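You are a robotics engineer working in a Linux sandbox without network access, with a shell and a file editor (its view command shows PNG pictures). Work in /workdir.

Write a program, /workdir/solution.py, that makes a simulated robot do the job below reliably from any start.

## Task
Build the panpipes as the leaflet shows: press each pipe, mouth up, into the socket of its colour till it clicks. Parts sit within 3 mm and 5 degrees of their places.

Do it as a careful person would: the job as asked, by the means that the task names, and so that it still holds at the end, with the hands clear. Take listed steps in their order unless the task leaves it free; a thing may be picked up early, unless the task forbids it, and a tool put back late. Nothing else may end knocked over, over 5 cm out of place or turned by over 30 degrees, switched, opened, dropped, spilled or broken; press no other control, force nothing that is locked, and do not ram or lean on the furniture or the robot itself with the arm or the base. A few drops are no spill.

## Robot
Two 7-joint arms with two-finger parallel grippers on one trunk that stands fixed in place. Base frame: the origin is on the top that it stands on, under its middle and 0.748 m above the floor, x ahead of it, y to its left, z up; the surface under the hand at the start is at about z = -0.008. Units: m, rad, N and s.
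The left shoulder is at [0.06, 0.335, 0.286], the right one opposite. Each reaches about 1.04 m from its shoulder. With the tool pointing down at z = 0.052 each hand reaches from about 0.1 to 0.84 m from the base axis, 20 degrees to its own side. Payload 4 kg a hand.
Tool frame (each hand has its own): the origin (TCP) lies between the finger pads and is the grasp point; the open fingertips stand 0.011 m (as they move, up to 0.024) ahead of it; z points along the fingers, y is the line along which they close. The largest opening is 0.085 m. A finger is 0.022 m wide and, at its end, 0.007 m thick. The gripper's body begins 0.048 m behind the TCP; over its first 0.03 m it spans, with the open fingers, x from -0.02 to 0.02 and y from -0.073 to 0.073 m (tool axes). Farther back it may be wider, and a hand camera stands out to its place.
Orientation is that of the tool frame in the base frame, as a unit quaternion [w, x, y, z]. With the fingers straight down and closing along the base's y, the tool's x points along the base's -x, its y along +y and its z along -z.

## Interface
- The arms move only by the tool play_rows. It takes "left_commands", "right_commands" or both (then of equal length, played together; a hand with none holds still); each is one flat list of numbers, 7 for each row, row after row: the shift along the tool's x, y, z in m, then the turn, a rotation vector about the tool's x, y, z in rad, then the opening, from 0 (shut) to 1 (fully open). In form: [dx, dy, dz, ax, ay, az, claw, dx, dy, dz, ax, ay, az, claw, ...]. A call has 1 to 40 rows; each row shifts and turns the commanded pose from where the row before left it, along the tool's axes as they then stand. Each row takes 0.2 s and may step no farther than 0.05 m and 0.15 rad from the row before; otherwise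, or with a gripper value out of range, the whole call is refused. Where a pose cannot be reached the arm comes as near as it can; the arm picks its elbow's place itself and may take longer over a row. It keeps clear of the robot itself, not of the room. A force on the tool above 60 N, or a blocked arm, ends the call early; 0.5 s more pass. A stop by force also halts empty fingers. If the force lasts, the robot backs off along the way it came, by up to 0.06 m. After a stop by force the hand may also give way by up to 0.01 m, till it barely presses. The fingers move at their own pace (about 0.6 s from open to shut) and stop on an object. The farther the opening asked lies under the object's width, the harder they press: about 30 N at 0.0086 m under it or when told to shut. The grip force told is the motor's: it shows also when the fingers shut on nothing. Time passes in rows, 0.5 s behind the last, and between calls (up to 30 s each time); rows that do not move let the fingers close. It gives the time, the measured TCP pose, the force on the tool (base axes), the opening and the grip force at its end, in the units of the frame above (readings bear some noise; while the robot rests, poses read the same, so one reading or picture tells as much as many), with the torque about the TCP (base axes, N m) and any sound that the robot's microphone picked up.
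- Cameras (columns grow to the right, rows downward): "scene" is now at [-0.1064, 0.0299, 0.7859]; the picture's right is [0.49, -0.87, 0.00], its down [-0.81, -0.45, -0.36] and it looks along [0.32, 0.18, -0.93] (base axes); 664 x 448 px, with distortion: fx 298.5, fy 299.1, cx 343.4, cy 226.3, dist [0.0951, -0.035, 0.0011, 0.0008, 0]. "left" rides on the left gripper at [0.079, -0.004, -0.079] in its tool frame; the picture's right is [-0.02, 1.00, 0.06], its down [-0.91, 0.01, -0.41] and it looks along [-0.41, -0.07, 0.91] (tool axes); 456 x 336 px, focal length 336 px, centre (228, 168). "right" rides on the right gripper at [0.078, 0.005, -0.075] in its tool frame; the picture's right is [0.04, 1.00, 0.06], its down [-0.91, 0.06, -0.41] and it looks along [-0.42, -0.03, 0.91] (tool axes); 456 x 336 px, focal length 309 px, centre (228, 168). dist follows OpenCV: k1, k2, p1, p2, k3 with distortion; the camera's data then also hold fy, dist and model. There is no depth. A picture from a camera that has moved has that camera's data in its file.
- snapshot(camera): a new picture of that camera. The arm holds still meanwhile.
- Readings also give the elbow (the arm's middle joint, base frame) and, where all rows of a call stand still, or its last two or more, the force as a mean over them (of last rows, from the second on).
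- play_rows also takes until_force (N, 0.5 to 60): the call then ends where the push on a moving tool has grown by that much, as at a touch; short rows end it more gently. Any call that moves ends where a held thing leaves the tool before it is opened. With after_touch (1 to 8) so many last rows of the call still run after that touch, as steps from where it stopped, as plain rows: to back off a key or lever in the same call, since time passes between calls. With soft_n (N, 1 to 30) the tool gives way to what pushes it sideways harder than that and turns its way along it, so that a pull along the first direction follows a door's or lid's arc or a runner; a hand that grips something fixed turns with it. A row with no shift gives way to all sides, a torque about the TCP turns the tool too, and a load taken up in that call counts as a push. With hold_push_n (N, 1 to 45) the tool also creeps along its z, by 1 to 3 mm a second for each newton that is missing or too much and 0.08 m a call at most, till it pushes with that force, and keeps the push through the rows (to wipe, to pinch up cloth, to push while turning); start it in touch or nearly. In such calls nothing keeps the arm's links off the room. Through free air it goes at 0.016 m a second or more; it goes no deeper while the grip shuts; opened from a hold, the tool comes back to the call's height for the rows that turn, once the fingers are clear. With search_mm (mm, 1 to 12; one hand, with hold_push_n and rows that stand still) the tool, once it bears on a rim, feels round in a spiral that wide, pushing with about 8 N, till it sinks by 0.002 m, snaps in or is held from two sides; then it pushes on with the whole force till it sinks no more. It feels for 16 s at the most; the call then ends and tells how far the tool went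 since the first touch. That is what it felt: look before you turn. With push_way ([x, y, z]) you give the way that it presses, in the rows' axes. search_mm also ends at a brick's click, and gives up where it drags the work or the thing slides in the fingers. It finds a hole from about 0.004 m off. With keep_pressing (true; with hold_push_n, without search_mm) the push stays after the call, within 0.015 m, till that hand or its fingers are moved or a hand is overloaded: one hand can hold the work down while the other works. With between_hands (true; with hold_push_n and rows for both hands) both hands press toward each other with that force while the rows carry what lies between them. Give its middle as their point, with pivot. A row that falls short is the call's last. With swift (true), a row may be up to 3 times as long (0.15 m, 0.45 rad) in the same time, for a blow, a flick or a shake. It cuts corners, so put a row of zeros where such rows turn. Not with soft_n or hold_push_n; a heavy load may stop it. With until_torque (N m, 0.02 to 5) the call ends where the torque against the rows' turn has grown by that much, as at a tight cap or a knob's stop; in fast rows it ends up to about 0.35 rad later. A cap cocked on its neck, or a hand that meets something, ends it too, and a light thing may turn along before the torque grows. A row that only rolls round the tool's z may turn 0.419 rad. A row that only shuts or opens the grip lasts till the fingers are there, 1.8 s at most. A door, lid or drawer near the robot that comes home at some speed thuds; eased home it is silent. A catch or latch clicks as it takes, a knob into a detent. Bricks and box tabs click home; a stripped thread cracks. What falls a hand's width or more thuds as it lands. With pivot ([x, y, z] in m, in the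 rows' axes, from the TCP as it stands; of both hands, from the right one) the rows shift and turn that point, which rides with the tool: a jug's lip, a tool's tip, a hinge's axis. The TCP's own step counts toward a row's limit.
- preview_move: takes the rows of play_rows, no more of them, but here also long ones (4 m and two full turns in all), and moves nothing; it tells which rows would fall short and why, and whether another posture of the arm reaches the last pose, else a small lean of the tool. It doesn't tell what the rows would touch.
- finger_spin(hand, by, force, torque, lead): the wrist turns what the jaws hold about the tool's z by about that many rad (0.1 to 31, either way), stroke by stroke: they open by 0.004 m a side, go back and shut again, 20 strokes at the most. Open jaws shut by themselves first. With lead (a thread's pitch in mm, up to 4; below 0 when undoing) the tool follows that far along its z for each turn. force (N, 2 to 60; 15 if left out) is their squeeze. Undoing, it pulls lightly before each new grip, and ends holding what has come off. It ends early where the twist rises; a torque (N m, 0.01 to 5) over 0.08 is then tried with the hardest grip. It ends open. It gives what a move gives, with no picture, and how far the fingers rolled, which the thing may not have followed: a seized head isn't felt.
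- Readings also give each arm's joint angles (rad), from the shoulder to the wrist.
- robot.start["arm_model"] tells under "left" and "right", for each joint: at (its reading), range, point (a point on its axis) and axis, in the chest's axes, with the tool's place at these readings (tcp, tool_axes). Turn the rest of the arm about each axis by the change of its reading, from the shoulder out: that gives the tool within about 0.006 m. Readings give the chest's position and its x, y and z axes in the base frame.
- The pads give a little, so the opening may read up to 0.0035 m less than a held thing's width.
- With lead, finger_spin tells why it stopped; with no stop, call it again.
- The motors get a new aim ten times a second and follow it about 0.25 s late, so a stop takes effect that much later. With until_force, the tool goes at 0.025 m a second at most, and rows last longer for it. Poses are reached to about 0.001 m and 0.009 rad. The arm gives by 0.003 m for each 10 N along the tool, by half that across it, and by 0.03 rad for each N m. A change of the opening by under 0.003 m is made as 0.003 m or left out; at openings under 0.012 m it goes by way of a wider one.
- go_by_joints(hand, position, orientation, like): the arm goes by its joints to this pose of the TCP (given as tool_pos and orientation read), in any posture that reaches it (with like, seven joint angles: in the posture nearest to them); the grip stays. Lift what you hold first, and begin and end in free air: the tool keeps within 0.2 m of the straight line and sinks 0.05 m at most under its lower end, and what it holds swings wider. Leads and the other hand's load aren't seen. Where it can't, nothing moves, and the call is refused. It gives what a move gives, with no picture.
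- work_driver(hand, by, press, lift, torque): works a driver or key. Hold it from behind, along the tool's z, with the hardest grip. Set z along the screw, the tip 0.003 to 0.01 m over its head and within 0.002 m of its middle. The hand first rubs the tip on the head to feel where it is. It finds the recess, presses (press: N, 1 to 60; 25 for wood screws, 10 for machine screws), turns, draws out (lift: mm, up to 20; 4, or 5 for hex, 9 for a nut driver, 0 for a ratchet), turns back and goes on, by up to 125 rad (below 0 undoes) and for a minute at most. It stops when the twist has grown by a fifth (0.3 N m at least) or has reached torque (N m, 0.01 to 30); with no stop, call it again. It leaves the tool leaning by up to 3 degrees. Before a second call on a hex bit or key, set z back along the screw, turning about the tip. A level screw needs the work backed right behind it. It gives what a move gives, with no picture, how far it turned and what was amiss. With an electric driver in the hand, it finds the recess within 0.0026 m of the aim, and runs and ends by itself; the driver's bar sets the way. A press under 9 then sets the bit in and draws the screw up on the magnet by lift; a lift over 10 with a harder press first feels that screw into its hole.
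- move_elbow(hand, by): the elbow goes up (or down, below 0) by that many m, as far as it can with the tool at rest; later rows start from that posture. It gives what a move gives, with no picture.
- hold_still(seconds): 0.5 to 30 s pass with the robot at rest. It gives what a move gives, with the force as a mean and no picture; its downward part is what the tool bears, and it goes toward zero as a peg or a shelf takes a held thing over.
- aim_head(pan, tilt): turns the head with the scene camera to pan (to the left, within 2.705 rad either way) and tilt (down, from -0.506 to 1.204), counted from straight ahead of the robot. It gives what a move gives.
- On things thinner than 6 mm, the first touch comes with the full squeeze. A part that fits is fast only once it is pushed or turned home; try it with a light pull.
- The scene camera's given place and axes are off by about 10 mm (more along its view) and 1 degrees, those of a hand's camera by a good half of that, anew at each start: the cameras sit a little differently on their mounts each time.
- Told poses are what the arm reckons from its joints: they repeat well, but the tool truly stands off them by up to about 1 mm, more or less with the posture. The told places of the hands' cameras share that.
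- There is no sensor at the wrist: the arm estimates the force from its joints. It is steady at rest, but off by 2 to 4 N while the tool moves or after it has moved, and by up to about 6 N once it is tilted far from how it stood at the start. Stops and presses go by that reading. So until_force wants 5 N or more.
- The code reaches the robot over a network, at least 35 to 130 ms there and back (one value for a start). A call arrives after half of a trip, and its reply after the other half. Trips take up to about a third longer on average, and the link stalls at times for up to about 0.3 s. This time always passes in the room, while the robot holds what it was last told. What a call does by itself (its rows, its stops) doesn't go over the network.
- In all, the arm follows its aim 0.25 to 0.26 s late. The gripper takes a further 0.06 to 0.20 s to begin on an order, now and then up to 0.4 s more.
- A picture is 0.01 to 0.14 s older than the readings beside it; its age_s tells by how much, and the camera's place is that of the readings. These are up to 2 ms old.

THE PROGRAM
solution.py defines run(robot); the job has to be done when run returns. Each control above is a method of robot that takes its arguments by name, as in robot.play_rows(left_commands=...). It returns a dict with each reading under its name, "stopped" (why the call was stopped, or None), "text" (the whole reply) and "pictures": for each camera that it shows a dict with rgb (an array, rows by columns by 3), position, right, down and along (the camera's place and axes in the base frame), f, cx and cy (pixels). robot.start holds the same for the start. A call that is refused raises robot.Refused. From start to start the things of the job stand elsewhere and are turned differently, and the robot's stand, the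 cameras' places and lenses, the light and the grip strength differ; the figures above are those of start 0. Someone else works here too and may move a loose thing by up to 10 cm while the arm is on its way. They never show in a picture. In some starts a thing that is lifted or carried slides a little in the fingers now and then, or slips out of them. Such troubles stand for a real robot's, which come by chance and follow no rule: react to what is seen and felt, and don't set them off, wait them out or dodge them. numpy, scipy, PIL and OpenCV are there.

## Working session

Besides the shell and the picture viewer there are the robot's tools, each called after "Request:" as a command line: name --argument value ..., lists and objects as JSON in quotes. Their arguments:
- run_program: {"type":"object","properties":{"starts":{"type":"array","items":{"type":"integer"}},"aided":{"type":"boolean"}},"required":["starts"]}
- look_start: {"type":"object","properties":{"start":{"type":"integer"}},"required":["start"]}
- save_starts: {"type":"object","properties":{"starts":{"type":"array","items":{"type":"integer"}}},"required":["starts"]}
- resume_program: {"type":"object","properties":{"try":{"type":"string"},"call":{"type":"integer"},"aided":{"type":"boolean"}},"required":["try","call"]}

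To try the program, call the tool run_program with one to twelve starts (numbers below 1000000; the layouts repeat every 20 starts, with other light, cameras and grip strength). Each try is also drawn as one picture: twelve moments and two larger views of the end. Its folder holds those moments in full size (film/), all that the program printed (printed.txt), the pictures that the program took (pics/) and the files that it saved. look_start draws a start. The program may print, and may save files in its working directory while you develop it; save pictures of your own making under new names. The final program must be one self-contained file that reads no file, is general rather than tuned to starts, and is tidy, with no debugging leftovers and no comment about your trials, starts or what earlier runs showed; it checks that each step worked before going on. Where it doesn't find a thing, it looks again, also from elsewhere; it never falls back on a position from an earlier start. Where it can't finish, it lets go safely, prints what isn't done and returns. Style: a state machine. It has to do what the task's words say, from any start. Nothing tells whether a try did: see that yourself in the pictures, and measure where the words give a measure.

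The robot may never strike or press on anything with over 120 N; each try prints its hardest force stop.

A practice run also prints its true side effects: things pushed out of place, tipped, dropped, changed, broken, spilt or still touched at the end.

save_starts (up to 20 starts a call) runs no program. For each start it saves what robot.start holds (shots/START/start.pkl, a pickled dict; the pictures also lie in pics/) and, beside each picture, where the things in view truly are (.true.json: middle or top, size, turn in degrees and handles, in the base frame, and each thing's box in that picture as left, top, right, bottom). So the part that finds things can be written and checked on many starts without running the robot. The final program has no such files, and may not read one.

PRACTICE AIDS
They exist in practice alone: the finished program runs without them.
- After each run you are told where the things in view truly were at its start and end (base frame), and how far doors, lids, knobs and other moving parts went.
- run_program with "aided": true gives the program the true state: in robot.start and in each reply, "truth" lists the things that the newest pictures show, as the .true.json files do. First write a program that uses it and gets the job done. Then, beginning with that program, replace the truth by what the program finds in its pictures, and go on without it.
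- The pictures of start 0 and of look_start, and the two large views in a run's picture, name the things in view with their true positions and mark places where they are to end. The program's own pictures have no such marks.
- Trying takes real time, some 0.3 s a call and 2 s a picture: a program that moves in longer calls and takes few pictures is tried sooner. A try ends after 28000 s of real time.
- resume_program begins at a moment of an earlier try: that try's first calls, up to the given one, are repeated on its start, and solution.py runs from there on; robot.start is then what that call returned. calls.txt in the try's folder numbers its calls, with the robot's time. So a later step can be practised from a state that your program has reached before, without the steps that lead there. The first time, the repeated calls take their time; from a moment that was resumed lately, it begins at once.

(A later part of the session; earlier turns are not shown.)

```bash
cd /workdir && cat src/40_plan.py
```

```text
# ---------------------------------------------------------------- room for the hand

FINGERTIP = 0.023               # from the TCP to the tips of nearly shut fingers
SPARE_OPENING = 0.014           # the open fingers' play around a pipe
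MOST_LEAN = 0.95


def hand_boxes(opening):
    """The hand as boxes in tool axes (low corner, high corner), mirrored in y."""
    gap = opening * 500
    return 0.001 * np.array([
        [[-11, gap, -14], [11, gap + 9, 23]],           # pad
        [[-19, gap, -48], [19, gap + 20, -14]],         # knuckle
        [[-9, gap, -40], [9, gap + 36, -16]],           # links
        [[-9, 30, -84], [9, 70, -40]],
        [[-22, 0, -70], [22, 36, -48]],                 # body
        [[-30, 0, -100], [30, 26, -70]],
        [[-20, 0, -100], [20, 42, -70]],
        [[-37, 0, -360], [37, 19, -100]],               # wrist
        [[-30, 0, -360], [30, 30, -100]],
        [[-19, 0, -360], [19, 37, -100]],
        [[-57, 0, -122], [-28, 16, -80]],               # plug
        [[30, 0, -128], [100, 20, -92]],                # camera and its bracket
        [[60, 0, -115], [108, 22, -66]],
        [[30, 0, -166], [80, 48, -138]]])


def hand_corners(pose, opening):
    boxes = hand_boxes(opening)
    local = np.concatenate([np.column_stack([boxes[:, i, 0], sign * boxes[:, 1, 1], boxes[:, k, 2]])
                            for i, sign, k in itertools.product((0, 1), (-1, 1), (0, 1))])
    return pose[0] + local @ pose[1].T


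def column(foot, top, radius):
    """A rod as a chain of balls (x, y, z, radius)."""
    inset = radius * 0.5 * unit(top - foot)
    centres = np.linspace(foot + inset, top - inset, int(1.3 * np.linalg.norm(top - foot) / radius) + 2)
    return np.column_stack([centres, np.full(len(centres), radius)])


def open_fingers(position, axes):
    return np.vstack([column(position + axes @ [0, 1.15 * y, -0.06], position + axes @ [0, y, 0.008], 0.011)
                      for y in (-0.047, 0.047)])


def post(top, radius):
    return column(top * [1, 1, 0], top, radius)


def block(top, along, half_length, half_width):
    """An upright block as a bundle of posts."""
    across = np.cross(UP, along)
    steps = [np.linspace(0.006 - half, half - 0.006, int(half / 0.006) + 1) for half in (half_length, half_width)]
    return np.vstack([post(top + a * along + b * across - UP * 0.003, 0.007) for a, b in itertools.product(*steps)])


def clearance(pose, opening, balls):
    """The gap between the hand and the balls, counted up to 0.03 m."""
    boxes = hand_boxes(opening)
    local = (balls[:, :3] - pose[0]) @ pose[1]
    local[:, 1] = abs(local[:, 1])
    near = np.all(local < boxes[:, 1].max(0) + 0.03 + balls[:, 3:], axis=1) & (local[:, 0] > -0.15)
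    gaps = np.maximum(0, np.maximum(boxes[:, 0] - local[near, None], local[near, None] - boxes[:, 1]))
    return (np.linalg.norm(gaps, axis=2).min(1) - balls[near, 3]).min(initial=0.03)


def pinch(point, side, lean, reach):
    """The pose in which the fingertips reach this far past the point."""
    axes = tool_axes(side, lean)
    return point - axes[:, 2] * (FINGERTIP - reach), axes


def grasp_pose(mouth, side, lean):
    """The pads take an upright pipe's upper end; leaning, they reach less far, to spare its neighbour."""
    return pinch(mouth - UP * 0.018, side, lean, np.interp(abs(lean), [0, 0.3], [0.012, 0.007]))


def shortfall(value, wanted):
    return max(0.0, 1 - value / wanted) ** 2


def cheapest(offers, count):
    return sorted((offer for offer in offers if offer[0] < np.inf), key=lambda offer: offer[0])[:count]


# ---------------------------------------------------------------- the work

COLOURS = ("purple", "blue", "teal", "green", "yellow", "orange", "red")    # the leaflet's order
LONG_TO_SHORT = 1.8             # the longest pipe against the shortest
SOCKET_DEPTH = 0.122            # against the longest pipe
SOCKET_PLAY = 0.0009
UPRIGHT = np.cos(0.07)
SAG = 0.02                      # how far a carried pipe may slide down unnoticed

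Way = namedtuple("Way", "cost arm take put")


class Pipe:
    def __init__(self, colour, mouth, socket, length, depth):
        self.colour, self.mouth, self.socket = colour, mouth, socket
        self.length, self.depth, self.radius = length, depth, socket.radius - SOCKET_PLAY
        self.slot = mouth.at                                    # the mouth's place in the rack
        self.home = socket.at + UP * (length - depth)           # and in the shoe
        self.axis = UP
        self.seated = False
        self.setbacks = 0

    @property
    def ends(self):
        return np.array([self.mouth.at, self.mouth.at - self.axis * self.length])

    def upright(self, mouth):
        return np.array([mouth, mouth - UP * self.length])

    def place(self, ends):
        self.mouth, self.axis = Mark(ends[0], self.mouth.radius, []), unit(ends[0] - ends[1])


def find_sockets(marks):
    """The most marks that nearly touch each other in a straight, falling row; the highest first."""
    marks = sorted(marks, key=lambda mark: -mark.at[2])
    rows = []
    for high, low in itertools.combinations(marks, 2):
        span = low.at - high.at
        offsets = np.array([mark.at for mark in marks]) - high.at
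        shares = offsets[:, :2] @ span[:2] / (span[:2] @ span[:2])
        on_line = np.all(abs(offsets - np.outer(np.clip(shares, 0, 1), span)) < [0.003, 0.003, 0.012], axis=1)
        steps = np.diff(shares[on_line]) * np.linalg.norm(span[:2])
        if np.all((steps > 0) & (steps < 0.03)):
            rows.append(list(itertools.compress(marks, on_line)))
    return max(rows, key=len, default=[])


def pair_up(marks):
    """The pipes with their sockets: the longer a pipe, the lower its socket, so that the mouths end level."""
    sockets = find_sockets(marks)
    mouths = [mark for mark in marks if mark not in sockets]
    if len(sockets) != len(COLOURS) or len(mouths) < len(COLOURS):
        return []
    sums = np.add.outer([socket.at[2] for socket in sockets], [mouth.at[2] for mouth in mouths])
    misses = min((abs(sums - total) for total in sums.ravel()), key=lambda miss: miss.min(1).max())
    if misses.min(1).max() > 0.003:
        return []
    drops = np.array([sockets[0].at[2] - socket.at[2] for socket in sockets])
    lengths = drops + drops[-1] / (LONG_TO_SHORT - 1)
    return [Pipe(colour, mouths[which], socket, length, SOCKET_DEPTH * lengths[-1])
            for colour, which, socket, length in zip(COLOURS, misses.argmin(1), sockets, lengths)]


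class Bench:
    """The racks, the shoe and the pipes as they stand, and the ways for a hand among them."""

    def __init__(self, pipes, arms):
        self.pipes, self.arms = pipes, arms
        high, low = pipes[0].socket.at, pipes[-1].socket.at
        self.row = level(heading(high - low))
        self.front = np.cross(UP, self.row) * np.sign(-self.row[1])
        foot = np.mean([pipe.slot[2] - pipe.length for pipe in pipes])
        self.top, self.rack_top = foot - 0.0125, foot + 0.036
        self.clearing = np.append((high + low)[:2] / 2, self.top) + 0.105 * self.front      # short of the leaflet
        self.fixtures = np.vstack(
            [block(np.append(pipe.slot[:2], self.rack_top), self.front, 0.026, 0.018) for pipe in pipes]
            + [block(pipe.socket.at, self.row, 0.013, 0.014) for pipe in pipes]
            + [block(pipe.socket.at - UP * 0.016, self.row, 0.020, 0.022) for pipe in pipes]
            + [post(np.array([-0.01, 0, 0.2]), 0.055), post(np.array([-0.03, 0, 0.8]), 0.04)]      # the trunk
            + [post(arm.shoulder + UP * 0.03, 0.055) for arm in arms])
        self.compass = np.array([level(angle) for angle in np.arange(0, 2 * np.pi, 0.26)]).T
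        self.extent = (np.array([np.zeros(3), self.clearing] + [pipe.slot for pipe in pipes]) @ self.compass).max(0)

    def obstacles(self, pipe):
        return np.vstack([self.fixtures] + [column(*other.ends, other.radius)
                                            for other in self.pipes if other is not pipe])

    def changes(self, pipe):
        """Where pipes are known to have gone or come since the survey."""
        rods = [(pipe.upright(pipe.slot), pipe.radius)]
        for other in self.pipes:
            if other is not pipe and np.linalg.norm(other.mouth.at - other.slot) > 0.01:
                rods += [(other.upright(other.slot), other.radius), (other.ends, other.radius)]
        return np.vstack([column(*ends, radius) for ends, radius in rods])

    def overhang(self, corners):
        """How far the hand stands out of the work, at heights where other things may be."""
        return np.max(corners[corners[:, 2] < 0.3] @ self.compass - self.extent, initial=0.0)

    def cost(self, arm, pose, opening, balls, room):
        """How awkward a pose is: near a joint's end, near things, or out where unknown things may stand."""
        slack = arm.slack(*pose)
        if slack < 0.06:
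            return np.inf
        gap = clearance(pose, opening, balls)
        if gap < 0.25 * room:
            return np.inf
        return (3 * shortfall(gap, room) + 2 * shortfall(slack, 0.2) + 0.1 * arm.twist(*pose) ** 2
                + 40 * max(0.0, self.overhang(hand_corners(pose, opening)) - 0.06)
                + 3 * max(0.0, -HANDS[arm.hand] * pose[0][1] - 0.12))

    def ways_home(self, pipe):
        """Ways to take an upright pipe and to press it home with the same hold."""
        balls, width, ways = self.obstacles(pipe), 2 * pipe.radius, []
        for arm, lean in itertools.product(self.arms, np.radians(np.arange(-37.5, 38, 7.5))):
            takes = [grasp_pose(pipe.mouth.at, side, lean) for side in np.radians(np.arange(0, 360, 10))]
            puts = [grasp_pose(pipe.home, heading(self.row) + side, lean) for side in (0, np.pi)]
            takes = cheapest([(self.cost(arm, pose, width + SPARE_OPENING, balls, 0.015), pose) for pose in takes], 1)
            puts = cheapest([(self.cost(arm, pose, width, balls, 0.004), pose) for pose in puts], 2)
            ways += [Way(cost + more + 2 * abs(lean), arm, take, put)
                     for (cost, take), (more, put) in itertools.product(takes, puts)]
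        return cheapest(ways, 12)

    def ways_to_push(self, pipe):
        """Poses with the shut fingers' tips over the mouth of a pipe that stands in its socket."""
        balls = self.obstacles(pipe)
        poses = [pinch(pipe.home + UP * 0.008 - self.row * 0.001, heading(self.row) + side, 0.0, 0.0)
                 for side in np.arange(4) * np.pi / 2]
        return cheapest([(self.cost(arm, pose, 0.0, balls, 0.004) + 0.2 * (i % 2 == 0), arm, pose)
                         for arm in self.arms for i, pose in enumerate(poses)], 4)

    def routes(self, arm, pipe, hold, start, end):
        """Clear paths for a held pipe, the lowest first. They come up to the shoe from its front."""
        balls, width = self.obstacles(pipe), 2 * pipe.radius
        lane = moved(end, self.front * max(0.0, (self.clearing - end[0]) @ self.front - 0.04))
        widest = max(0.11, *(self.overhang(hand_corners(pose, width)) for pose in (start, end)))

        def raised(pose, floor):
            return moved(pose, UP * max(0.0, floor - (pose[0] + hold @ pose[1].T)[:, 2].min()))

        def is_clear(pose):
            rod = column(*(pose[0] + hold @ pose[1].T), pipe.radius)[:, :3] - UP * SAG
            return ((cdist(rod, balls[:, :3]) - balls[:, 3]).min() > pipe.radius + 0.004
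                    and rod[:, 2].min() > self.top + pipe.radius and clearance(pose, width, balls) > 0.008
                    and self.overhang(hand_corners(pose, width)) <= widest)

        for floor in np.arange(self.rack_top + SAG + 0.012, 0.33, 0.03):
            first, last = raised(start, floor), raised(lane, floor)
            if all(map(is_clear, arm.sweep(first, last, 30) + arm.sweep(last, raised(end, floor), 2)[:1])):
                yield [first] + arm.sweep(first, last) + [raised(end, floor), end]

    # ---- fallen pipes

    def settled(self, pipe, ends):
        """The ends made level, if the pipe lies on the bare top and not partly on a base plate."""
        flat = np.column_stack([ends[:, :2], [self.top + pipe.radius] * 2])
        gap = (cdist(np.linspace(*flat, 20), self.fixtures[:, :3]) - self.fixtures[:, 3]).min()
        return flat if gap > 0.024 and abs(ends - flat).max() < 0.007 else ends

    def open_side(self, pipe):
        """The level direction across a lying pipe in which there is more room."""
        balls = self.obstacles(pipe)

        def room(way):
            points = np.linspace(*pipe.ends, 5) + 0.03 * way
            gaps = (cdist(points, balls[:, :3]) - balls[:, 3]).min(1)
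            return np.mean(np.minimum(gaps, 0.05) - 0.2 * np.linalg.norm(points - self.clearing, axis=1))

        return max((level(heading(pipe.axis) + side) for side in (np.pi / 2, -np.pi / 2)), key=room)

    def ways_to_roll(self, pipe, away):
        """Poses with the shut fingers' tips on top of a lying pipe, the hand leaning to the open side."""
        balls, offers = self.obstacles(pipe), []
        spots = np.linspace(*stretched(pipe.ends, pipe.length - 0.03), 5)
        for arm, spot, facing, lean in itertools.product(self.arms, spots, (1, -1), (0, 0.15, 0.3, 0.45)):
            pose = pinch(spot, heading(facing * away), facing * lean, -pipe.radius)
            cost = self.cost(arm, pose, 0.0, balls, 0.008) + 2 * lean + 10 * np.linalg.norm(spot - spots.mean(0))
            offers.append((cost, arm, pose))
        return cheapest(offers, 12)

    def pinches(self, pipe, ends):
        """For each arm, side and lean the best place to pinch a pipe with these ends: cost, arm and pose."""
        balls, opening = np.vstack([self.obstacles(pipe), column(*ends, pipe.radius)]), 2 * pipe.radius + SPARE_OPENING
        axis = unit(ends[0] - ends[1])
        sides = heading(axis) + np.arange(0, 2 * np.pi, np.pi / 4 if abs(axis[2]) > UPRIGHT else np.pi)
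        for arm, side, lean in itertools.product(self.arms, sides, np.radians([-50, -40, -20, 0, 20, 40, 50])):
            offers = []
            for spot, shy in itertools.product(np.linspace(*stretched(ends, pipe.length - 0.024), 7), (0, 0.008)):
                pose = pinch(spot, side, lean, 0.01)
                pose = moved(pose, UP * max(0.0, self.top + 0.002 - hand_corners(pose, opening)[:, 2].min()))
                cost = self.cost(arm, moved(pose, UP * shy), opening, balls, 0.006)
                offers.append((cost + 500 * shy + 8 * np.linalg.norm(spot - ends.mean(0)) + abs(lean), arm, pose))
            yield from cheapest(offers, 1)

    def landings(self, arm, pipe, hold, places):
        """Poses that set a held pipe down on one of the places, each given as its cost and the pipe's ends there."""
        balls, offers = self.obstacles(pipe), []
        slant = np.arctan2(hold[0, 0] - hold[1, 0], hold[1, 2] - hold[0, 2])
        for cost, ends in places:
            axis = unit(ends[0] - ends[1])
            if axis[2] > UPRIGHT:
                sides, lean = np.radians(np.arange(0, 360, 20)), -slant
            else:
                sides, lean = [heading(axis * slant)], np.copysign(np.pi / 2, slant) - slant
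            for axes in [tool_axes(side, lean) for side in sides if abs(lean) < MOST_LEAN]:
                pose = ends[1] - axes @ hold[1], axes
                offers.append((cost + self.cost(arm, pose, 2 * pipe.radius + SPARE_OPENING, balls, 0.015), pose))
        return cheapest(offers, 3)

    def stands(self, pipe, cost=0.0):
        return [(cost + 4 * abs(shift), pipe.upright(self.clearing + shift * self.row + UP * pipe.length))
                for shift in (-0.05, 0.0, 0.05)]

    def ways_between(self, pipe, ends, places):
        return cheapest([Way(cost + more, arm, take, put) for cost, arm, take in self.pinches(pipe, ends)
                         for more, put in self.landings(arm, pipe, (ends - take[0]) @ take[1], places)[:2]], 12)

    def ways_to_clearing(self, pipe):
        """Ways to stand a fallen pipe up in the clearing, or to lay it there so that it can be stood up next.
        Only of a pipe that lay level is the slant in the fingers known well."""
        places = self.stands(pipe, 0.0 if pipe.axis[2] == 0 else 12.0)
        for shift, way in itertools.product((-0.04, 0.04), (self.row, -self.row)):
            bed = self.clearing + shift * self.row + UP * pipe.radius + np.outer([0.5, -0.5], way * pipe.length)
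            places += [(2 + best.cost, bed) for best in self.ways_between(pipe, bed, self.stands(pipe))[:1]]
        return self.ways_between(pipe, pipe.ends, places)
```

```bash
cd /workdir && cat src/50_job.py
```

```text
# ---------------------------------------------------------------- the job

HARDEST_PUSH = 50.0
ARM_GIVE = np.array([0.00015, 0.00015, 0.0004])     # m for each N along the tool's axes
MOST_SETBACKS = 12                                  # for one pipe
LOOK_Z = 0.26                                       # the lowest that the hand looks from
ROLL = 0.01                                         # how far one stroke of the fingertips rolls a pipe

# Rounds of looking, mirrored for the right hand: the place looked at (x, y), the camera's side and the lean.
SURVEYS = (((0.35, 0.30, -1.57, 0), (0.21, 0.30, -1.57, 0), (0.17, 0.15, -1.57, 0), (0.33, 0.14, -1.57, 0),
            (0.23, -0.02, -1.57, 0), (0.33, 0.22, -1.57, -0.4), (0.22, 0.20, -1.3, -0.4)),
           ((0.40, 0.33, -1.2, 0), (0.26, 0.33, -1.2, 0), (0.13, 0.19, -1.2, 0), (0.26, 0.19, -1.2, 0),
            (0.40, 0.18, -1.2, 0), (0.28, 0.04, -1.2, 0), (0.15, 0.04, -1.2, 0)),
           ((0.36, 0.30, -0.3, 0), (0.20, 0.28, -0.3, 0.2), (0.10, 0.20, -0.3, 0.2), (0.24, 0.16, -0.3, 0),
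            (0.36, 0.14, -0.3, 0), (0.26, 0.0, -0.3, 0), (0.14, 0.0, -0.3, 0)))
# Looks at the shoe from all round, which also tell how the camera sits: the wrist's twist and the lean.
ROUND_THE_SHOE = ((0, -0.2), (-1.1, -0.6), (-2.2, 0), (-1, 0.1), (0.9, 0), (1.3, -0.35), (2.3, -0.1))


class Job:
    """The state machine: each state does one step, checks it and returns the next state."""

    def __init__(self, robot):
        self.robot = robot
        self.arms = [Arm(robot, hand) for hand in HANDS]
        self.chart = Chart()
        self.stations = []          # the arm, pose and view of each look at the untouched work
        self.bench = self.arm = self.pipe = self.way = None
        self.hold = None            # the held pipe's mouth and tip in tool axes

    def run(self):
        state = self.survey
        while state:
            try:
                state = state()
            except (Trouble, self.robot.Refused) as trouble:
                print(f"{state.__name__}{f' ({self.pipe.colour})' if self.pipe else ''}: {trouble}")
                state = None if state == self.finish else self.recover if self.pipe else self.finish

    # ---- helpers

    def use(self, arm, opening):
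        """Only one arm is over the work at a time."""
        for other in self.arms:
            if other is not arm:
                other.park()
        if opening > arm.opening + 0.005:
            arm.rise(LOOK_Z)
        self.arm, arm.opening = arm, opening

    def snapshot(self):
        hand = self.arm.hand
        return View(hand, self.robot.snapshot(camera=hand)["pictures"][hand])

    def look(self, target, side, lean, distance):
        """A view of the target, or None if the arm does not get there."""
        position, axes = self.arm.sight(target, side, lean, distance)
        pose = np.append(position[:2], max(position[2], LOOK_Z)), axes
        return self.snapshot() if self.arm.slack(*pose) > 0.05 and self.arm.travel(pose, LOOK_Z) else None

    def note(self, view):
        if view:
            self.stations.append((self.arm, self.arm.aim, view))
            self.chart.add(view)

    def locate(self, mouth, views):
        return self.chart.locate(mouth, [ring for view in views for ring in view.rings_near(mouth.at)])

    def held_ends(self):
        position, axes = self.arm.pose
        return position + self.hold @ axes.T

    def holds_pipe(self):
        return self.arm.opening == 0 and abs(self.arm.read("grip_width") - 2 * self.pipe.radius) < 0.004

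    def route(self, hold, start, end, lead=()):
        """The lowest path for the held pipe to just over the end that the arm can follow, or None."""
        routes = self.bench.routes(self.arm, self.pipe, hold, start, moved(end, UP * (SAG + 0.012)))
        return next((route for route in routes if self.arm.reaches([*lead, *route])), None)

    def hovers(self, way, pose, rise=0.0):
        """Takes the open hand to a pose over the pipe; tells whether the whole way works from there."""
        self.use(way.arm, 2 * self.pipe.radius + SPARE_OPENING)
        hold = (self.pipe.ends - way.take[0]) @ way.take[1]
        return self.arm.travel(pose) and self.route(hold, way.take, moved(way.put, UP * rise), [way.take])

    def sinks_to(self, pose):
        """Feels its way down where unseen things may stand; tells whether the hand got there."""
        if self.arm.feel(pose[0] - self.arm.pose[0], 8, step=0.005):
            return False
        self.arm.follow([pose])
        return True

    def seize(self):
        self.arm.grip(0)
        if not self.holds_pipe():
            raise Trouble("the fingers missed the pipe")
        position, axes = self.arm.pose
        self.hold = (self.pipe.ends - position) @ axes * [1, 0, 1]

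    def convey(self, route):
        self.arm.follow(route, step=0.014, turn_step=0.12)
        if not self.holds_pipe():
            raise Trouble("the pipe slipped out of the fingers")

    def set_tip(self, target):
        """Brings the held pipe's tip to the target, going by the measured pose."""
        for _ in range(3):
            miss = target - self.held_ends()[1]
            if np.linalg.norm(miss[:2]) < 0.0005 and abs(miss[2]) < 0.002:
                break
            self.arm.shift(miss)

    def push(self, lowest):
        """Pushes straight down, ever harder, till the pipe clicks or the TCP sinks too far; then eases off."""
        arm = self.arm
        start, touch, rest = arm.aim, arm.pose[0], arm.read("force")
        give = start[1] @ (ARM_GIVE * (UP @ start[1]))
        for more in [10.0] + [5.0] * 24:
            if arm.clicked or arm.read("force")[2] > HARDEST_PUSH or arm.pose[0][2] < lowest:
                break
            aside = ((arm.read("force") - rest) * ARM_GIVE[0] + 0.4 * (touch - arm.pose[0])) * [1, 1, 0]
            if not arm.play(arm.rows([moved(arm.aim, aside - give * more)], step=0.003)):
                return
        arm.play(arm.rows([moved(start, arm.pose[0] - touch)], step=0.005))

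    def let_go(self):
        if self.hold is not None:
            self.pipe.place(self.held_ends())
        self.hold = None
        self.arm.grip(2 * self.pipe.radius + SPARE_OPENING)
        self.arm.rise(self.arm.aim[0][2] + 0.05, step=0.012)

    # ---- states of the plain job

    def survey(self):
        for arm in self.arms:
            arm.park()
        for looks in SURVEYS:
            for arm in self.arms:
                self.use(arm, FULL_OPENING)
                out = HANDS[arm.hand]
                for x, y, side, lean in looks:
                    self.note(self.look(np.array([x, out * y, 0.12]), out * side, lean, 0.33))
                for twist, lean in ROUND_THE_SHOE:
                    sockets = (find_sockets(self.chart.marks)
                               or [mark for mark in self.chart.marks if mark.radius > 0.008 and mark.at[2] < 0.14])
                    if sockets:
                        shoe = np.append(np.median([socket.at[:2] for socket in sockets], axis=0), 0.09)
                        self.note(self.look(shoe, heading(shoe - arm.shoulder) + out * twist, lean, 0.25))
            pipes = pair_up(self.chart.marks)
            if pipes and max(self.chart.doubt.values()) < 0.005:
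                self.bench = Bench(pipes, self.arms)
                return self.choose
            print("survey: looking again")
        raise Trouble("not all pipes and sockets were found")

    def choose(self):
        waiting = [pipe for pipe in self.bench.pipes if not pipe.seated and pipe.setbacks <= MOST_SETBACKS]
        self.pipe = waiting[0] if waiting else None
        return self.approach if waiting else self.inspect

    def approach(self):
        pipe = self.pipe
        for way in self.bench.ways_home(pipe):
            if self.hovers(way, moved(way.take, UP * 0.05), pipe.depth):
                mouth = self.locate(pipe.mouth, [self.snapshot()])
                if not mouth:
                    raise Trouble("the pipe is not seen in its place")
                self.way = way._replace(take=moved(way.take, mouth.at - pipe.mouth.at))
                pipe.mouth = mouth
                return self.grasp
        return self.pick_up

    def grasp(self):
        arm = self.arm
        arm.follow([moved(self.way.take, UP * 0.038)], step=0.01)
        if arm.feel(self.way.take[0] - arm.pose[0], 8):
            raise Trouble("the fingers met something on their way down")
        self.seize()
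        return self.carry

    def carry(self):
        axes = self.way.put[1]
        route = self.route(self.hold, self.arm.aim, (self.pipe.socket.at - axes @ self.hold[1], axes))
        if not route:
            raise Trouble("there is no way to the socket")
        self.convey(route)
        return self.insert

    def insert(self):
        arm, pipe = self.arm, self.pipe
        arm.clicked = False
        over = pipe.socket.at + UP * 0.008
        if arm.feel(over - self.held_ends()[1], 8, step=0.004):
            raise Trouble("the pipe met the shoe too early")
        round_about = [0.0025 * level(heading(self.bench.row) + i * np.pi / 3) for i in (0, 3, 1, 4, 2, 5)]
        for offset in [np.zeros(3)] + round_about:
            self.set_tip(over + offset)
            start = arm.aim
            arm.feel(-UP * (pipe.depth + 0.012))
            if self.held_ends()[1, 2] < pipe.socket.at[2] - 0.4 * pipe.depth:
                return self.press
            arm.follow([start], step=0.005)
        raise Trouble("the pipe does not find its socket")

    def press(self):
        arm, pipe = self.arm, self.pipe
        self.push(arm.pose[0][2] - (self.held_ends()[0, 2] - pipe.home[2]) - 0.003)
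        self.let_go()
        pipe.place(pipe.upright(pipe.home))
        pipe.seated = arm.clicked
        return self.choose if pipe.seated else self.thumb

    def thumb(self):
        """Where the pads slide before the click, the shut fingers push on the mouth."""
        pipe = self.pipe
        for _, arm, pose in self.bench.ways_to_push(pipe):
            self.use(arm, 0.0)
            if arm.travel(moved(pose, UP * 0.02)):
                arm.clicked = False
                if not self.sinks_to(pose) or not arm.feel(pose[0] - UP * 0.018 - arm.pose[0]):
                    raise Trouble("the pipe is not felt in its socket")
                self.push(arm.pose[0][2] - 0.005)
                arm.shift(UP * 0.03)
                pipe.seated = arm.clicked
                if pipe.seated:
                    pipe.place(pipe.upright(pipe.home))
                    return self.choose
        raise Trouble("the pipe does not click")

    def inspect(self):
        """Looks whether every pipe that has clicked stands where it should."""
        unsure = [pipe for pipe in self.bench.pipes if pipe.seated]
        middle, views = np.mean([pipe.home for pipe in self.bench.pipes], axis=0), []
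        for arm in sorted(self.arms, key=lambda arm: arm is not self.arm):
            for twist, lean in ROUND_THE_SHOE:
                if not unsure:
                    return self.finish
                self.use(arm, FULL_OPENING)
                view = self.look(middle, heading(middle - arm.shoulder) + HANDS[arm.hand] * twist, lean, 0.25)
                views += [view] if view else []
                mouths = [self.locate(pipe.mouth, views) for pipe in unsure]
                unsure = [pipe for pipe, mouth in zip(unsure, mouths)
                          if not mouth or np.linalg.norm(mouth.at - pipe.home) > 0.004]
        if not unsure:
            return self.finish
        self.pipe = unsure[0]
        self.pipe.seated = False
        raise Trouble("the pipe is not seen at home")

    def finish(self):
        done = [pipe.colour for pipe in self.bench.pipes if pipe.seated] if self.bench else []
        left = [colour for colour in COLOURS if colour not in done]
        print("Not pressed home: " + ", ".join(left) if left else "All pipes have clicked home.")
        for arm in self.arms:
            arm.rise(FREE_Z)
        for arm in self.arms:
            arm.park()

    # ---- states after a setback

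    def recover(self):
        pipe = self.pipe
        pipe.setbacks += 1
        if pipe.setbacks > MOST_SETBACKS + 3:
            return self.finish
        if self.hold is None or not self.holds_pipe():
            self.let_go()
            return self.search
        landings = self.bench.landings(self.arm, pipe, self.hold, self.bench.stands(pipe))
        self.way = self.way._replace(put=landings[0][1] if landings and pipe.setbacks % 3 else self.way.take)
        return self.put_down

    def search(self):
        """Takes the survey's pictures again, first those that show where the pipe last was."""
        pipe, bench = self.pipe, self.bench
        if pipe.setbacks > MOST_SETBACKS:
            return self.choose
        last, views, clues = np.append(pipe.ends.mean(0)[:2], bench.top), [], []
        for near in (True, False):
            for arm, pose, old in self.stations:
                if old.inside(old.project(last), 30) == near:
                    self.use(arm, FULL_OPENING)
                    if arm.travel(pose, LOOK_Z):
                        views.append(self.snapshot())
                        pair = (view.corrected(self.chart.mounts[arm.hand]) for view in (old, views[-1]))
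                        obstacles = np.vstack([bench.obstacles(pipe), open_fingers(*arm.pose)])
                        clues.append(Clue(*pair, bench.top, bench.changes(pipe), obstacles))
            ends = find_pipe(clues, bench.top, pipe.length, pipe.radius) if clues else None
            pipe.place(pipe.upright(pipe.slot) if ends is None else bench.settled(pipe, ends))
            if np.linalg.norm(pipe.ends[1] - pipe.upright(pipe.home)[1]) < 0.01 and pipe.axis[2] > 0.98:
                return self.thumb
            mouth = self.locate(pipe.mouth, views) if pipe.axis[2] > UPRIGHT else None
            if mouth:
                pipe.mouth, pipe.axis = mouth, UP
                return self.approach
            if ends is not None:
                return self.pick_up
        pipe.setbacks += MOST_SETBACKS // 2
        raise Trouble("the pipe is nowhere to be seen")

    def pick_up(self):
        pipe = self.pipe
        pipe.setbacks += 1
        for way in self.bench.ways_to_clearing(pipe):
            if self.hovers(way, way.arm.ascent(way.take, max(CLEAR_Z, way.take[0][2] + 0.05))[0]):
                arm, self.way = way.arm, way
                if not self.sinks_to(moved(way.take, UP * 0.035)):
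                    break
                for _ in range(8):
                    arm.feel(UP * (way.take[0][2] - 0.007 - arm.pose[0][2]))
                    deep = arm.pose[0][2] < way.take[0][2]
                    arm.shift(UP * 0.002)
                    if deep:
                        self.seize()
                        return self.put_down
                    arm.feel(self.bench.open_side(pipe) * 0.005, 8)
                break
        return self.roll

    def roll(self):
        """Rolls a pipe that the fingers do not get round into the open, under their tips."""
        pipe, away = self.pipe, self.bench.open_side(self.pipe)
        self.arm.rise(CLEAR_Z)
        for _, arm, pose in self.bench.ways_to_roll(pipe, away) if abs(pipe.axis[2]) < 0.5 else []:
            self.use(arm, 0.0)
            if arm.travel(arm.ascent(pose, CLEAR_Z)[0]) and arm.reaches([pose, moved(pose, away * 0.05)]):
                slope = abs(pose[1][2, 0] / pose[1][2, 2])
                for done in np.arange(3) * ROLL:
                    if self.sinks_to(moved(pose, away * done + UP * 0.01)) and arm.feel(-UP * 0.018):
                        arm.shift(-UP * 0.002)
                        arm.play(arm.rows([moved(arm.aim, (2 * away - UP * slope) * ROLL)], step=0.0015))
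                        arm.shift(UP * 0.012, step=0.003)
                arm.rise(CLEAR_Z)
                return self.search
        raise Trouble("no hand gets at the pipe")

    def put_down(self):
        """Sets the held pipe down by touch: where it was planned or, with no way there, right below."""
        route = self.route(self.hold, self.arm.aim, self.way.put)
        if route:
            self.convey(route)
        self.arm.feel(UP * (self.bench.top - 0.02 - self.held_ends()[:, 2].min()))
        self.arm.shift(np.zeros(3))
        self.let_go()
        return self.search
```

```bash
cd /workdir && cat src/45_lost.py src/20_rings.py src/60_run.py src/dbg.py src/x_drop2.py
```

```text
# ---------------------------------------------------------------- a lost pipe

BAND = (0.016, 0.026)           # from the mouth to where the coloured band surely is
BARE = (0.035, 0.045)           # and to bare cane below it


def hue(rgb):
    """Colour without brightness."""
    logs = np.log(np.maximum(rgb, 0) + 6)
    return logs - logs.mean(-1, keepdims=True)


def passing(origin, rays, ends):
    """How near the rays come to the line between two ends, and how far from their origin."""
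    span, offset = ends[1] - ends[0], ends[0] - origin
    reach, slant = rays @ offset, rays @ span
    share = np.clip((reach * slant - offset @ span) / (span @ span - slant ** 2 + 1e-9), 0, 1)
    ranges = reach + share * slant
    squares = offset @ offset + 2 * share * (offset @ span) + share ** 2 * (span @ span) - ranges ** 2
    return np.sqrt(np.maximum(squares, 0)), ranges


class Clue:
    """A new view against an old one from the same place. Pixels that have changed and are not grey
    vote for the lost pipe (1) and grey ones against it (-1); changes that are known of do not count."""

    def __init__(self, old, new, top, known_changes, obstacles):
        self.view = new
        self.depth = self.depths(obstacles)
        self.rays = new.rays(np.dstack(np.indices(new.grey.shape)[::-1]))
        ground = new.position + self.rays * (new.position[2] - top - 0.03) / np.maximum(-self.rays[..., 2:], 0.1)
        now = cv2.GaussianBlur(new.rgb, (0, 0), 1.0)
        before = cv2.GaussianBlur(old.sample(old.project(ground), old.rgb), (0, 0), 1.0)
        before *= np.median((now + 1) / (abs(before) + 1), axis=(0, 1))
        light = np.linalg.norm(now, axis=2)

        def change(shift):
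            then = np.roll(before, shift, (0, 1))
            shadow = np.minimum(1.1, (now * then).sum(2) / ((then * then).sum(2) + 1))
            return np.linalg.norm(now - shadow[..., None] * then, axis=2) / (light + 25)

        changed = np.clip(np.min([*map(change, itertools.product((-1, 0, 1), repeat=2))], axis=0) / 0.08 - 0.5, 0, 1)
        changed = np.where(self.depths(known_changes) < 1, 0, 1.2 * changed - 0.2)
        coloured = np.clip(np.linalg.norm(hue(now) - np.median(hue(now), axis=(0, 1)), axis=2) / 0.15 - 0.8, 0, 1)
        self.votes = coloured * changed - (1 - coloured) * np.clip(light / 30 - 0.4, 0, 1)

    def depths(self, balls):
        """The depth of the nearest ball in each pixel, 1 m where there is none."""
        image = np.ones(self.view.grey.shape, np.float32)
        depths = (balls[:, :3] - self.view.position) @ self.view.axes[:, 2]
        pixels = self.view.project(balls[:, :3])
        for i in np.argsort(-depths)[:np.sum(depths > 0.03)]:
            radius = round(1.1 * self.view.f * balls[i, 3] / depths[i] + 2)
            cv2.circle(image, (round(pixels[i, 0]), round(pixels[i, 1])), radius, depths[i], -1)
        return image

    def vote(self, points):
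        local = (points - self.view.position) @ self.view.axes
        pixels = np.moveaxis(self.view.pixels(local), -1, 0)[::-1]
        in_sight = local[..., 2] < ndimage.map_coordinates(self.depth, pixels, order=0)
        return ndimage.map_coordinates(self.votes, pixels, order=1) * in_sight

    def around(self, ends):
        """The rays that pass near a rod: their origin, ways, votes by area, and how far each runs free."""
        rays, votes, depth = self.rays[::2, ::2], self.votes[::2, ::2], self.depth[::2, ::2]
        gaps, ranges = passing(self.view.position, rays, ends)
        near = gaps < 0.03
        areas = (2 * ranges[near] / self.view.f) ** 2
        return self.view.position, rays[near], votes[near] * areas, depth[near] / (rays[near] @ self.view.axes[:, 2])

    def patch(self, ends, part, radius):
        """Points on the near side of a part of a rod, counted from its first end."""
        axis = unit(ends[1] - ends[0])
        aside = unit(np.cross(axis, self.view.position - ends[0]))
        angles = np.linspace(-0.65, 0.65, 7)[:, None]
        arc = radius * (np.sin(angles) * aside + np.cos(angles) * np.cross(aside, axis))
        return ends[0] + np.linspace(*part, 8)[:, None, None] * axis + arc

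    def band(self, ends, radius):
        """How the colour near a rod's first end differs from the bare cane's, and how well that is seen."""
        patches = [self.patch(ends, part, radius) for part in (BAND, BARE)]
        band, bare = (hue(self.view.sample(self.view.project(patch), self.view.rgb).mean(0)) for patch in patches)
        from_aside = abs(unit(ends[1] - ends[0]) @ unit(ends[0] - self.view.position)) < 0.85
        return np.median(band - bare, axis=0), from_aside * max(0, min(self.vote(patch).mean() for patch in patches))


def fit_rod(clues, guess, length, radius):
    """The rod near the guess whose outline takes in the most votes: these, counted in whole views, and its ends."""
    bundles = [clue.around(guess) for clue in clues]

    def loss(x):
        core, total = stretched(x.reshape(2, 3), length - 1.4 * radius), 0.0
        for origin, rays, votes, free in bundles:
            gaps, ranges = passing(origin, rays, core)
            total += votes @ (np.clip((radius - gaps) / 0.005 + 0.7, 0, 1) * (ranges < free))
        return 1e4 * (np.linalg.norm(x[:3] - x[3:]) - length) ** 2 - total / (2 * radius * length)

    simplex = guess.ravel() + 0.008 * np.eye(7, 6)
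    fit = minimize(loss, guess.ravel(), method="Nelder-Mead", options={"initial_simplex": simplex, "fatol": 0.005})
    return -fit.fun, stretched(fit.x.reshape(2, 3), length)


def guess_rods(clues, top, length):
    """Rough rods through the places over the top that have the most votes."""
    cell, corner = 0.006, np.array([-0.1, -0.5, top + 0.008])
    grid = corner + cell * np.moveaxis(np.indices((120, 175, 32)), 0, -1)
    tally = sum(clue.vote(grid) for clue in clues)
    axes = np.array([level(2.4 * i) * np.sqrt(1 - z * z) + UP * z for i, z in enumerate(np.linspace(0, 1, 600))])
    shares = np.add.outer(np.linspace(-1, 0, 15), np.linspace(0, 1, 12))
    rods = (length * axes[:, None, None] * shares[..., None]).reshape(-1, 12, 3)
    for _ in range(5):
        tried = grid.reshape(-1, 3)[tally.argmax()] + rods
        scores = ndimage.map_coordinates(tally, (tried - corner).T / cell, order=1, mode="nearest").sum(0)
        best = tried[np.argmax(np.where(tried[..., 2].min(1) > top - cell, scores, -np.inf))]
        tally[cdist(grid.reshape(-1, 3), best).min(1).reshape(tally.shape) < 0.02] = 0
        yield best[[0, -1]]


def find_pipe(clues, top, length, radius):
    """The mouth and the tip of the pipe that the clues agree on from end to end, or None."""

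    def is_whole(ends):
        thirds = [(i * length / 3, (i + 1) * length / 3) for i in range(3)]
        votes = np.array([[clue.vote(clue.patch(ends, third, radius)).mean() for third in thirds] for clue in clues])
        return np.all(votes.sum(0) > 0.5 + 0.5 * abs(votes).sum(0))

    def banded(ends):
        differences, weights = zip(*(clue.band(ends, radius) for clue in clues))
        upright = unit(ends[0] - ends[1])[2] ** 3
        return np.linalg.norm(np.dot(weights, differences)) / (sum(weights) + 1) + 0.04 * upright

    fits = [fit_rod(clues, guess, length, radius) for guess in guess_rods(clues, top, length)]
    ends = next((ends for _, ends in sorted(fits, key=lambda fit: -fit[0]) if is_whole(ends)), None)
    return None if ends is None else max(ends, ends[::-1], key=banded)

# ---------------------------------------------------------------- pictures

Ring = namedtuple("Ring", "view pixel spread support")      # spread: radius for each metre of height


class View:
    """A hand camera's picture."""

    def __init__(self, hand, picture):
        self.hand = hand
        self.rgb = np.asarray(picture["rgb"], np.float32)
        self.position = np.array(picture["position"], float)
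        self.axes = np.array([picture["right"], picture["down"], picture["along"]], float).T
        self.f = picture["f"]
        self.middle = np.array([picture["cx"], picture["cy"]]) - 0.5
        self.grey = self.rgb @ np.array([0.6, 0.35, 0.05], np.float32)

    def corrected(self, mount):
        """The view with the camera's shift, its turn and its arm's offset put right."""
        view = copy.copy(self)
        view.position, view.axes = self.position + self.axes @ mount[:3] + mount[6:], self.axes @ turn(mount[3:6])
        return view

    def pixels(self, rays):
        return self.middle + self.f * rays[..., :2] / np.maximum(rays[..., 2:], 1e-6)

    def project(self, points):
        return self.pixels((points - self.position) @ self.axes)

    def rays(self, pixels):
        rays = (pixels - self.middle) / self.f @ self.axes[:, :2].T + self.axes[:, 2]
        return rays / np.linalg.norm(rays, axis=-1, keepdims=True)

    def sample(self, pixels, image=None):
        image = self.grey if image is None else image
        pixels = np.asarray(pixels, np.float32)
        return cv2.remap(image, pixels[..., 0], pixels[..., 1], cv2.INTER_CUBIC,
                         borderMode=cv2.BORDER_REPLICATE)

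    def inside(self, pixels, margin=1):
        rows, columns = self.grey.shape
        return np.all((pixels > margin) & (pixels < np.array([columns, rows]) - 1 - margin), axis=-1)

    def find_rings(self):
        rows, columns = self.grey.shape
        corners = self.rays(np.array(list(itertools.product((0, columns), (0, rows)))))
        corners = self.f * np.clip(corners[:, :2] / np.maximum(-corners[:, 2:], 0.05), -1.1, 1.1)
        return Plan(self, self.f).rings(corners.min(0), corners.max(0))

    def rings_near(self, point):
        ray = unit(point - self.position)
        if ray[2] > -0.3 or not self.inside(self.project(point)):
            return []
        return Plan(self, -ray[2] * self.f).rings(self.f * ray[:2] - 70, self.f * ray[:2] + 70)


class Plan:
    """A view as if taken straight down, where level circles are true circles."""

    def __init__(self, view, f):
        self.view, self.f = view, f

    def pixels(self, plan):
        rays = np.concatenate([plan, np.full(plan.shape[:-1] + (1,), -self.f)], axis=-1)
        return self.view.pixels(rays @ self.view.axes)

    def rings(self, low, high):
        """The dark round openings between two corners of the plan."""
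        plan = np.dstack(np.meshgrid(np.arange(low[0], high[0]), np.arange(low[1], high[1])))
        pixels = self.pixels(plan)
        image = np.log(np.maximum(cv2.GaussianBlur(self.view.sample(pixels), (0, 0), 1.0), 0) + 6)
        gx, gy = (cv2.Sobel(image, cv2.CV_32F, *d) / 8 for d in ((1, 0), (0, 1)))
        weight = (self.view.inside(pixels) / (np.hypot(gx, gy) + 0.03)).astype(np.float32)
        radii = 3.6 * 1.11 ** np.arange(20)
        scores = []
        for radius in radii:
            x, y = np.meshgrid(*[np.arange(-int(radius + 3), int(radius + 3) + 1)] * 2)
            r = np.hypot(x, y) + 1e-9
            ring = np.exp(-0.5 * ((r - radius) / 0.7) ** 2)
            ring /= ring.sum() * r
            scores.append(cv2.filter2D(gx * weight, -1, ring * x) + cv2.filter2D(gy * weight, -1, ring * y))
        best, which = np.max(scores, axis=0), np.argmax(scores, axis=0)
        peaks = np.argwhere((best > 0.42) & (best == cv2.dilate(best, np.ones((9, 9)))))
        rings = sorted(filter(None, [self.fit_ring(plan[i, j], radii[which[i, j]]) for i, j in peaks]),
                       key=lambda ring: -ring.support)
        return [ring for i, ring in enumerate(rings)
                if all(np.linalg.norm(ring.pixel - better.pixel) > 5 for better in rings[:i])]

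    def fit_ring(self, centre, radius):
        view = self.view
        angles = np.linspace(0, 2 * np.pi, 48, endpoint=False)
        spokes = np.stack([np.cos(angles), np.sin(angles)], axis=1)
        steps = np.arange(-2.5, 2.6, 0.25)
        design = np.column_stack([spokes, np.ones(len(spokes))])
        for _ in range(3):
            pixels = self.pixels(centre + spokes[:, None] * (radius + steps)[None, :, None])
            profile = np.sqrt(np.maximum(view.sample(pixels), 0) + 4)
            slope = ndimage.gaussian_filter(profile, (0.8, 2.5), (0, 1), mode=("wrap", "nearest"))
            crest = np.maximum(slope - 0.7 * slope.max(1, keepdims=True), 0) + 1e-9
            edge = crest @ steps / crest.sum(1)
            strength = slope.max(1) * view.inside(pixels).all(1)
            strength = np.clip(strength / max(np.median(strength), 1e-3), 0, 1)
            weight = strength
            for _ in range(6):
                fit = np.linalg.lstsq(design * weight[:, None], edge * weight, rcond=None)[0]
                miss = edge - design @ fit
                weight = strength / np.sqrt(1 + (miss / 0.35) ** 4)
            centre, radius = centre + fit[:2], radius + fit[2]
        support = np.mean((np.abs(miss) < 0.35 + 0.02 * radius) & (strength > 0.25))
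        if support < 0.7 or radius < 3.4:
            return None
        hole, rim = (np.median(view.sample(self.pixels(centre + spokes[None] * r), view.rgb)[0], axis=0)
                     for r in (0.6 * radius, 1.12 * radius + 0.6))
        if rim[0] < 1.35 * hole[0] + 3:
            return None
        return Ring(view, self.pixels(centre), radius / self.f, support)


def run(robot):
    Job(robot).run()


import pickle, time, traceback
np.set_printoptions(suppress=True,linewidth=200)
class Tap:
    """Debug wrapper that logs every call."""
    def __init__(s, robot):
        s.robot=robot; s.start=robot.start; s.Refused=robot.Refused; s.log=[('start',{},robot.start)]; s.n=0; s.truth={}
        s.out=open('dbg.txt','w'); s.note(robot.start)
    def p(s,*a): print(*a,file=s.out,flush=True)
    def note(s,r):
        for t in r.get('truth',[]) or []: s.truth[t['name']]=t
    def __getattr__(s,name):
        f=getattr(s.robot,name)
        def g(**k):
            s.n+=1
            try: r=f(**k)
            except s.Refused as e:
                s.p(' #',s.n,name,'REFUSED',e); raise
            s.log.append((name,k,r)); s.note(r)
            h=k.get('hand') or ('left' if 'left_commands' in k else 'right')
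            opt={a:b for a,b in k.items() if 'commands' not in a and a not in('hand','position','orientation','like')}
            if name=='preview_move':
                if 'fall short' in r['text']: s.p(' #',s.n,'preview',r['text'][:200])
            elif name=='snapshot': s.p(' #',s.n,'snap',k['camera'])
            else:
                extra=[l[:150] for l in r['text'].split('\n') if not l.startswith(('left_','right_','time_s','chest','head pan','left joints allow','right joints allow'))]
                s.p(' #',s.n,'%.1f'%r['time_s'],name[:4],h[0],r[h+'_tool_pos'],'F',r[h+'_force'],'T',r[h+'_ft_torque'],'w',r[h+'_grip_width'],r[h+'_grasp_force'],'el %.3f'%r[h+'_elbow'][1],'q',np.round(r[h+'_joint angles'],2).tolist(),opt or '',extra or '')
            return r
        return g
    def save(s): pickle.dump(s.log[:700],open('log.pkl','wb'))

def spy(job,tap,name):
    f=getattr(job,name)
    def g(*a,**k):
        tap.p('==',name,job.pipe.colour if job.pipe else '')
        r=f(*a,**k)
        if tap.truth and job.pipe and name in TRUTH_AFTER:
            tap.snapshot(camera=job.arm.hand); t=tap.truth[job.pipe.colour+' banded pipe']; p,R=job.arm.pose
            tap.p('TRUTH',name,job.pipe.colour,t['centre'],'tilt',t['tilt'],t['foot_top_z'],'in hand',((t['centre']-p)@R*1e3).round(1),
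                  '' if job.hold is None else 'believed %s'%(job.hold.mean(0)*1e3).round(1),'mid',job.pipe.ends.mean(0).round(3),'ax',job.pipe.axis.round(2),'yaw',t['yaw'])
        return r
    g.__name__=name
    setattr(job,name,g)
TRUTH_AFTER=('carry','search','pick_up','roll','put_down')
def harness(job,tap): pass
def run(robot):
    tap=Tap(robot)
    try:
        job=Job(tap); harness(job,tap)
        for n in [n for n in 'survey choose approach grasp carry insert press thumb recover search pick_up roll put_down inspect finish'.split() if hasattr(job,n)]: spy(job,tap,n)
        job.run()
    finally:
        tap.save()
        E=np.array([[r['left_elbow'][1],r['right_elbow'][1]] for _,_,r in tap.log if 'left_elbow' in r]); print('elbows',E[:,0].max(),E[:,1].min(),'calls',tap.n)

def harness(job,tap):
    """Drops some pipes on purpose."""
    rng=np.random.default_rng(int(abs(tap.start['left_tool_pos'][0])*1e4)+int(tap.start['pictures']['left']['f']*10)); victims=set(rng.choice(COLOURS,3,replace=False)); convey=job.convey
    def c(route):
        if job.pipe.colour not in victims: return convey(route)
        victims.remove(job.pipe.colour); arm=job.arm
        rows=arm.rows(route,step=0.014,turn_step=0.12); k=int(rng.uniform(0.2,1.0)*len(rows)); rows=rows[:k+2]
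        for r in rows[k:]: r[6]=(2*job.pipe.radius+0.006)/FULL_OPENING
        arm.play(rows); raise Trouble('test drop')
    job.convey=c
```

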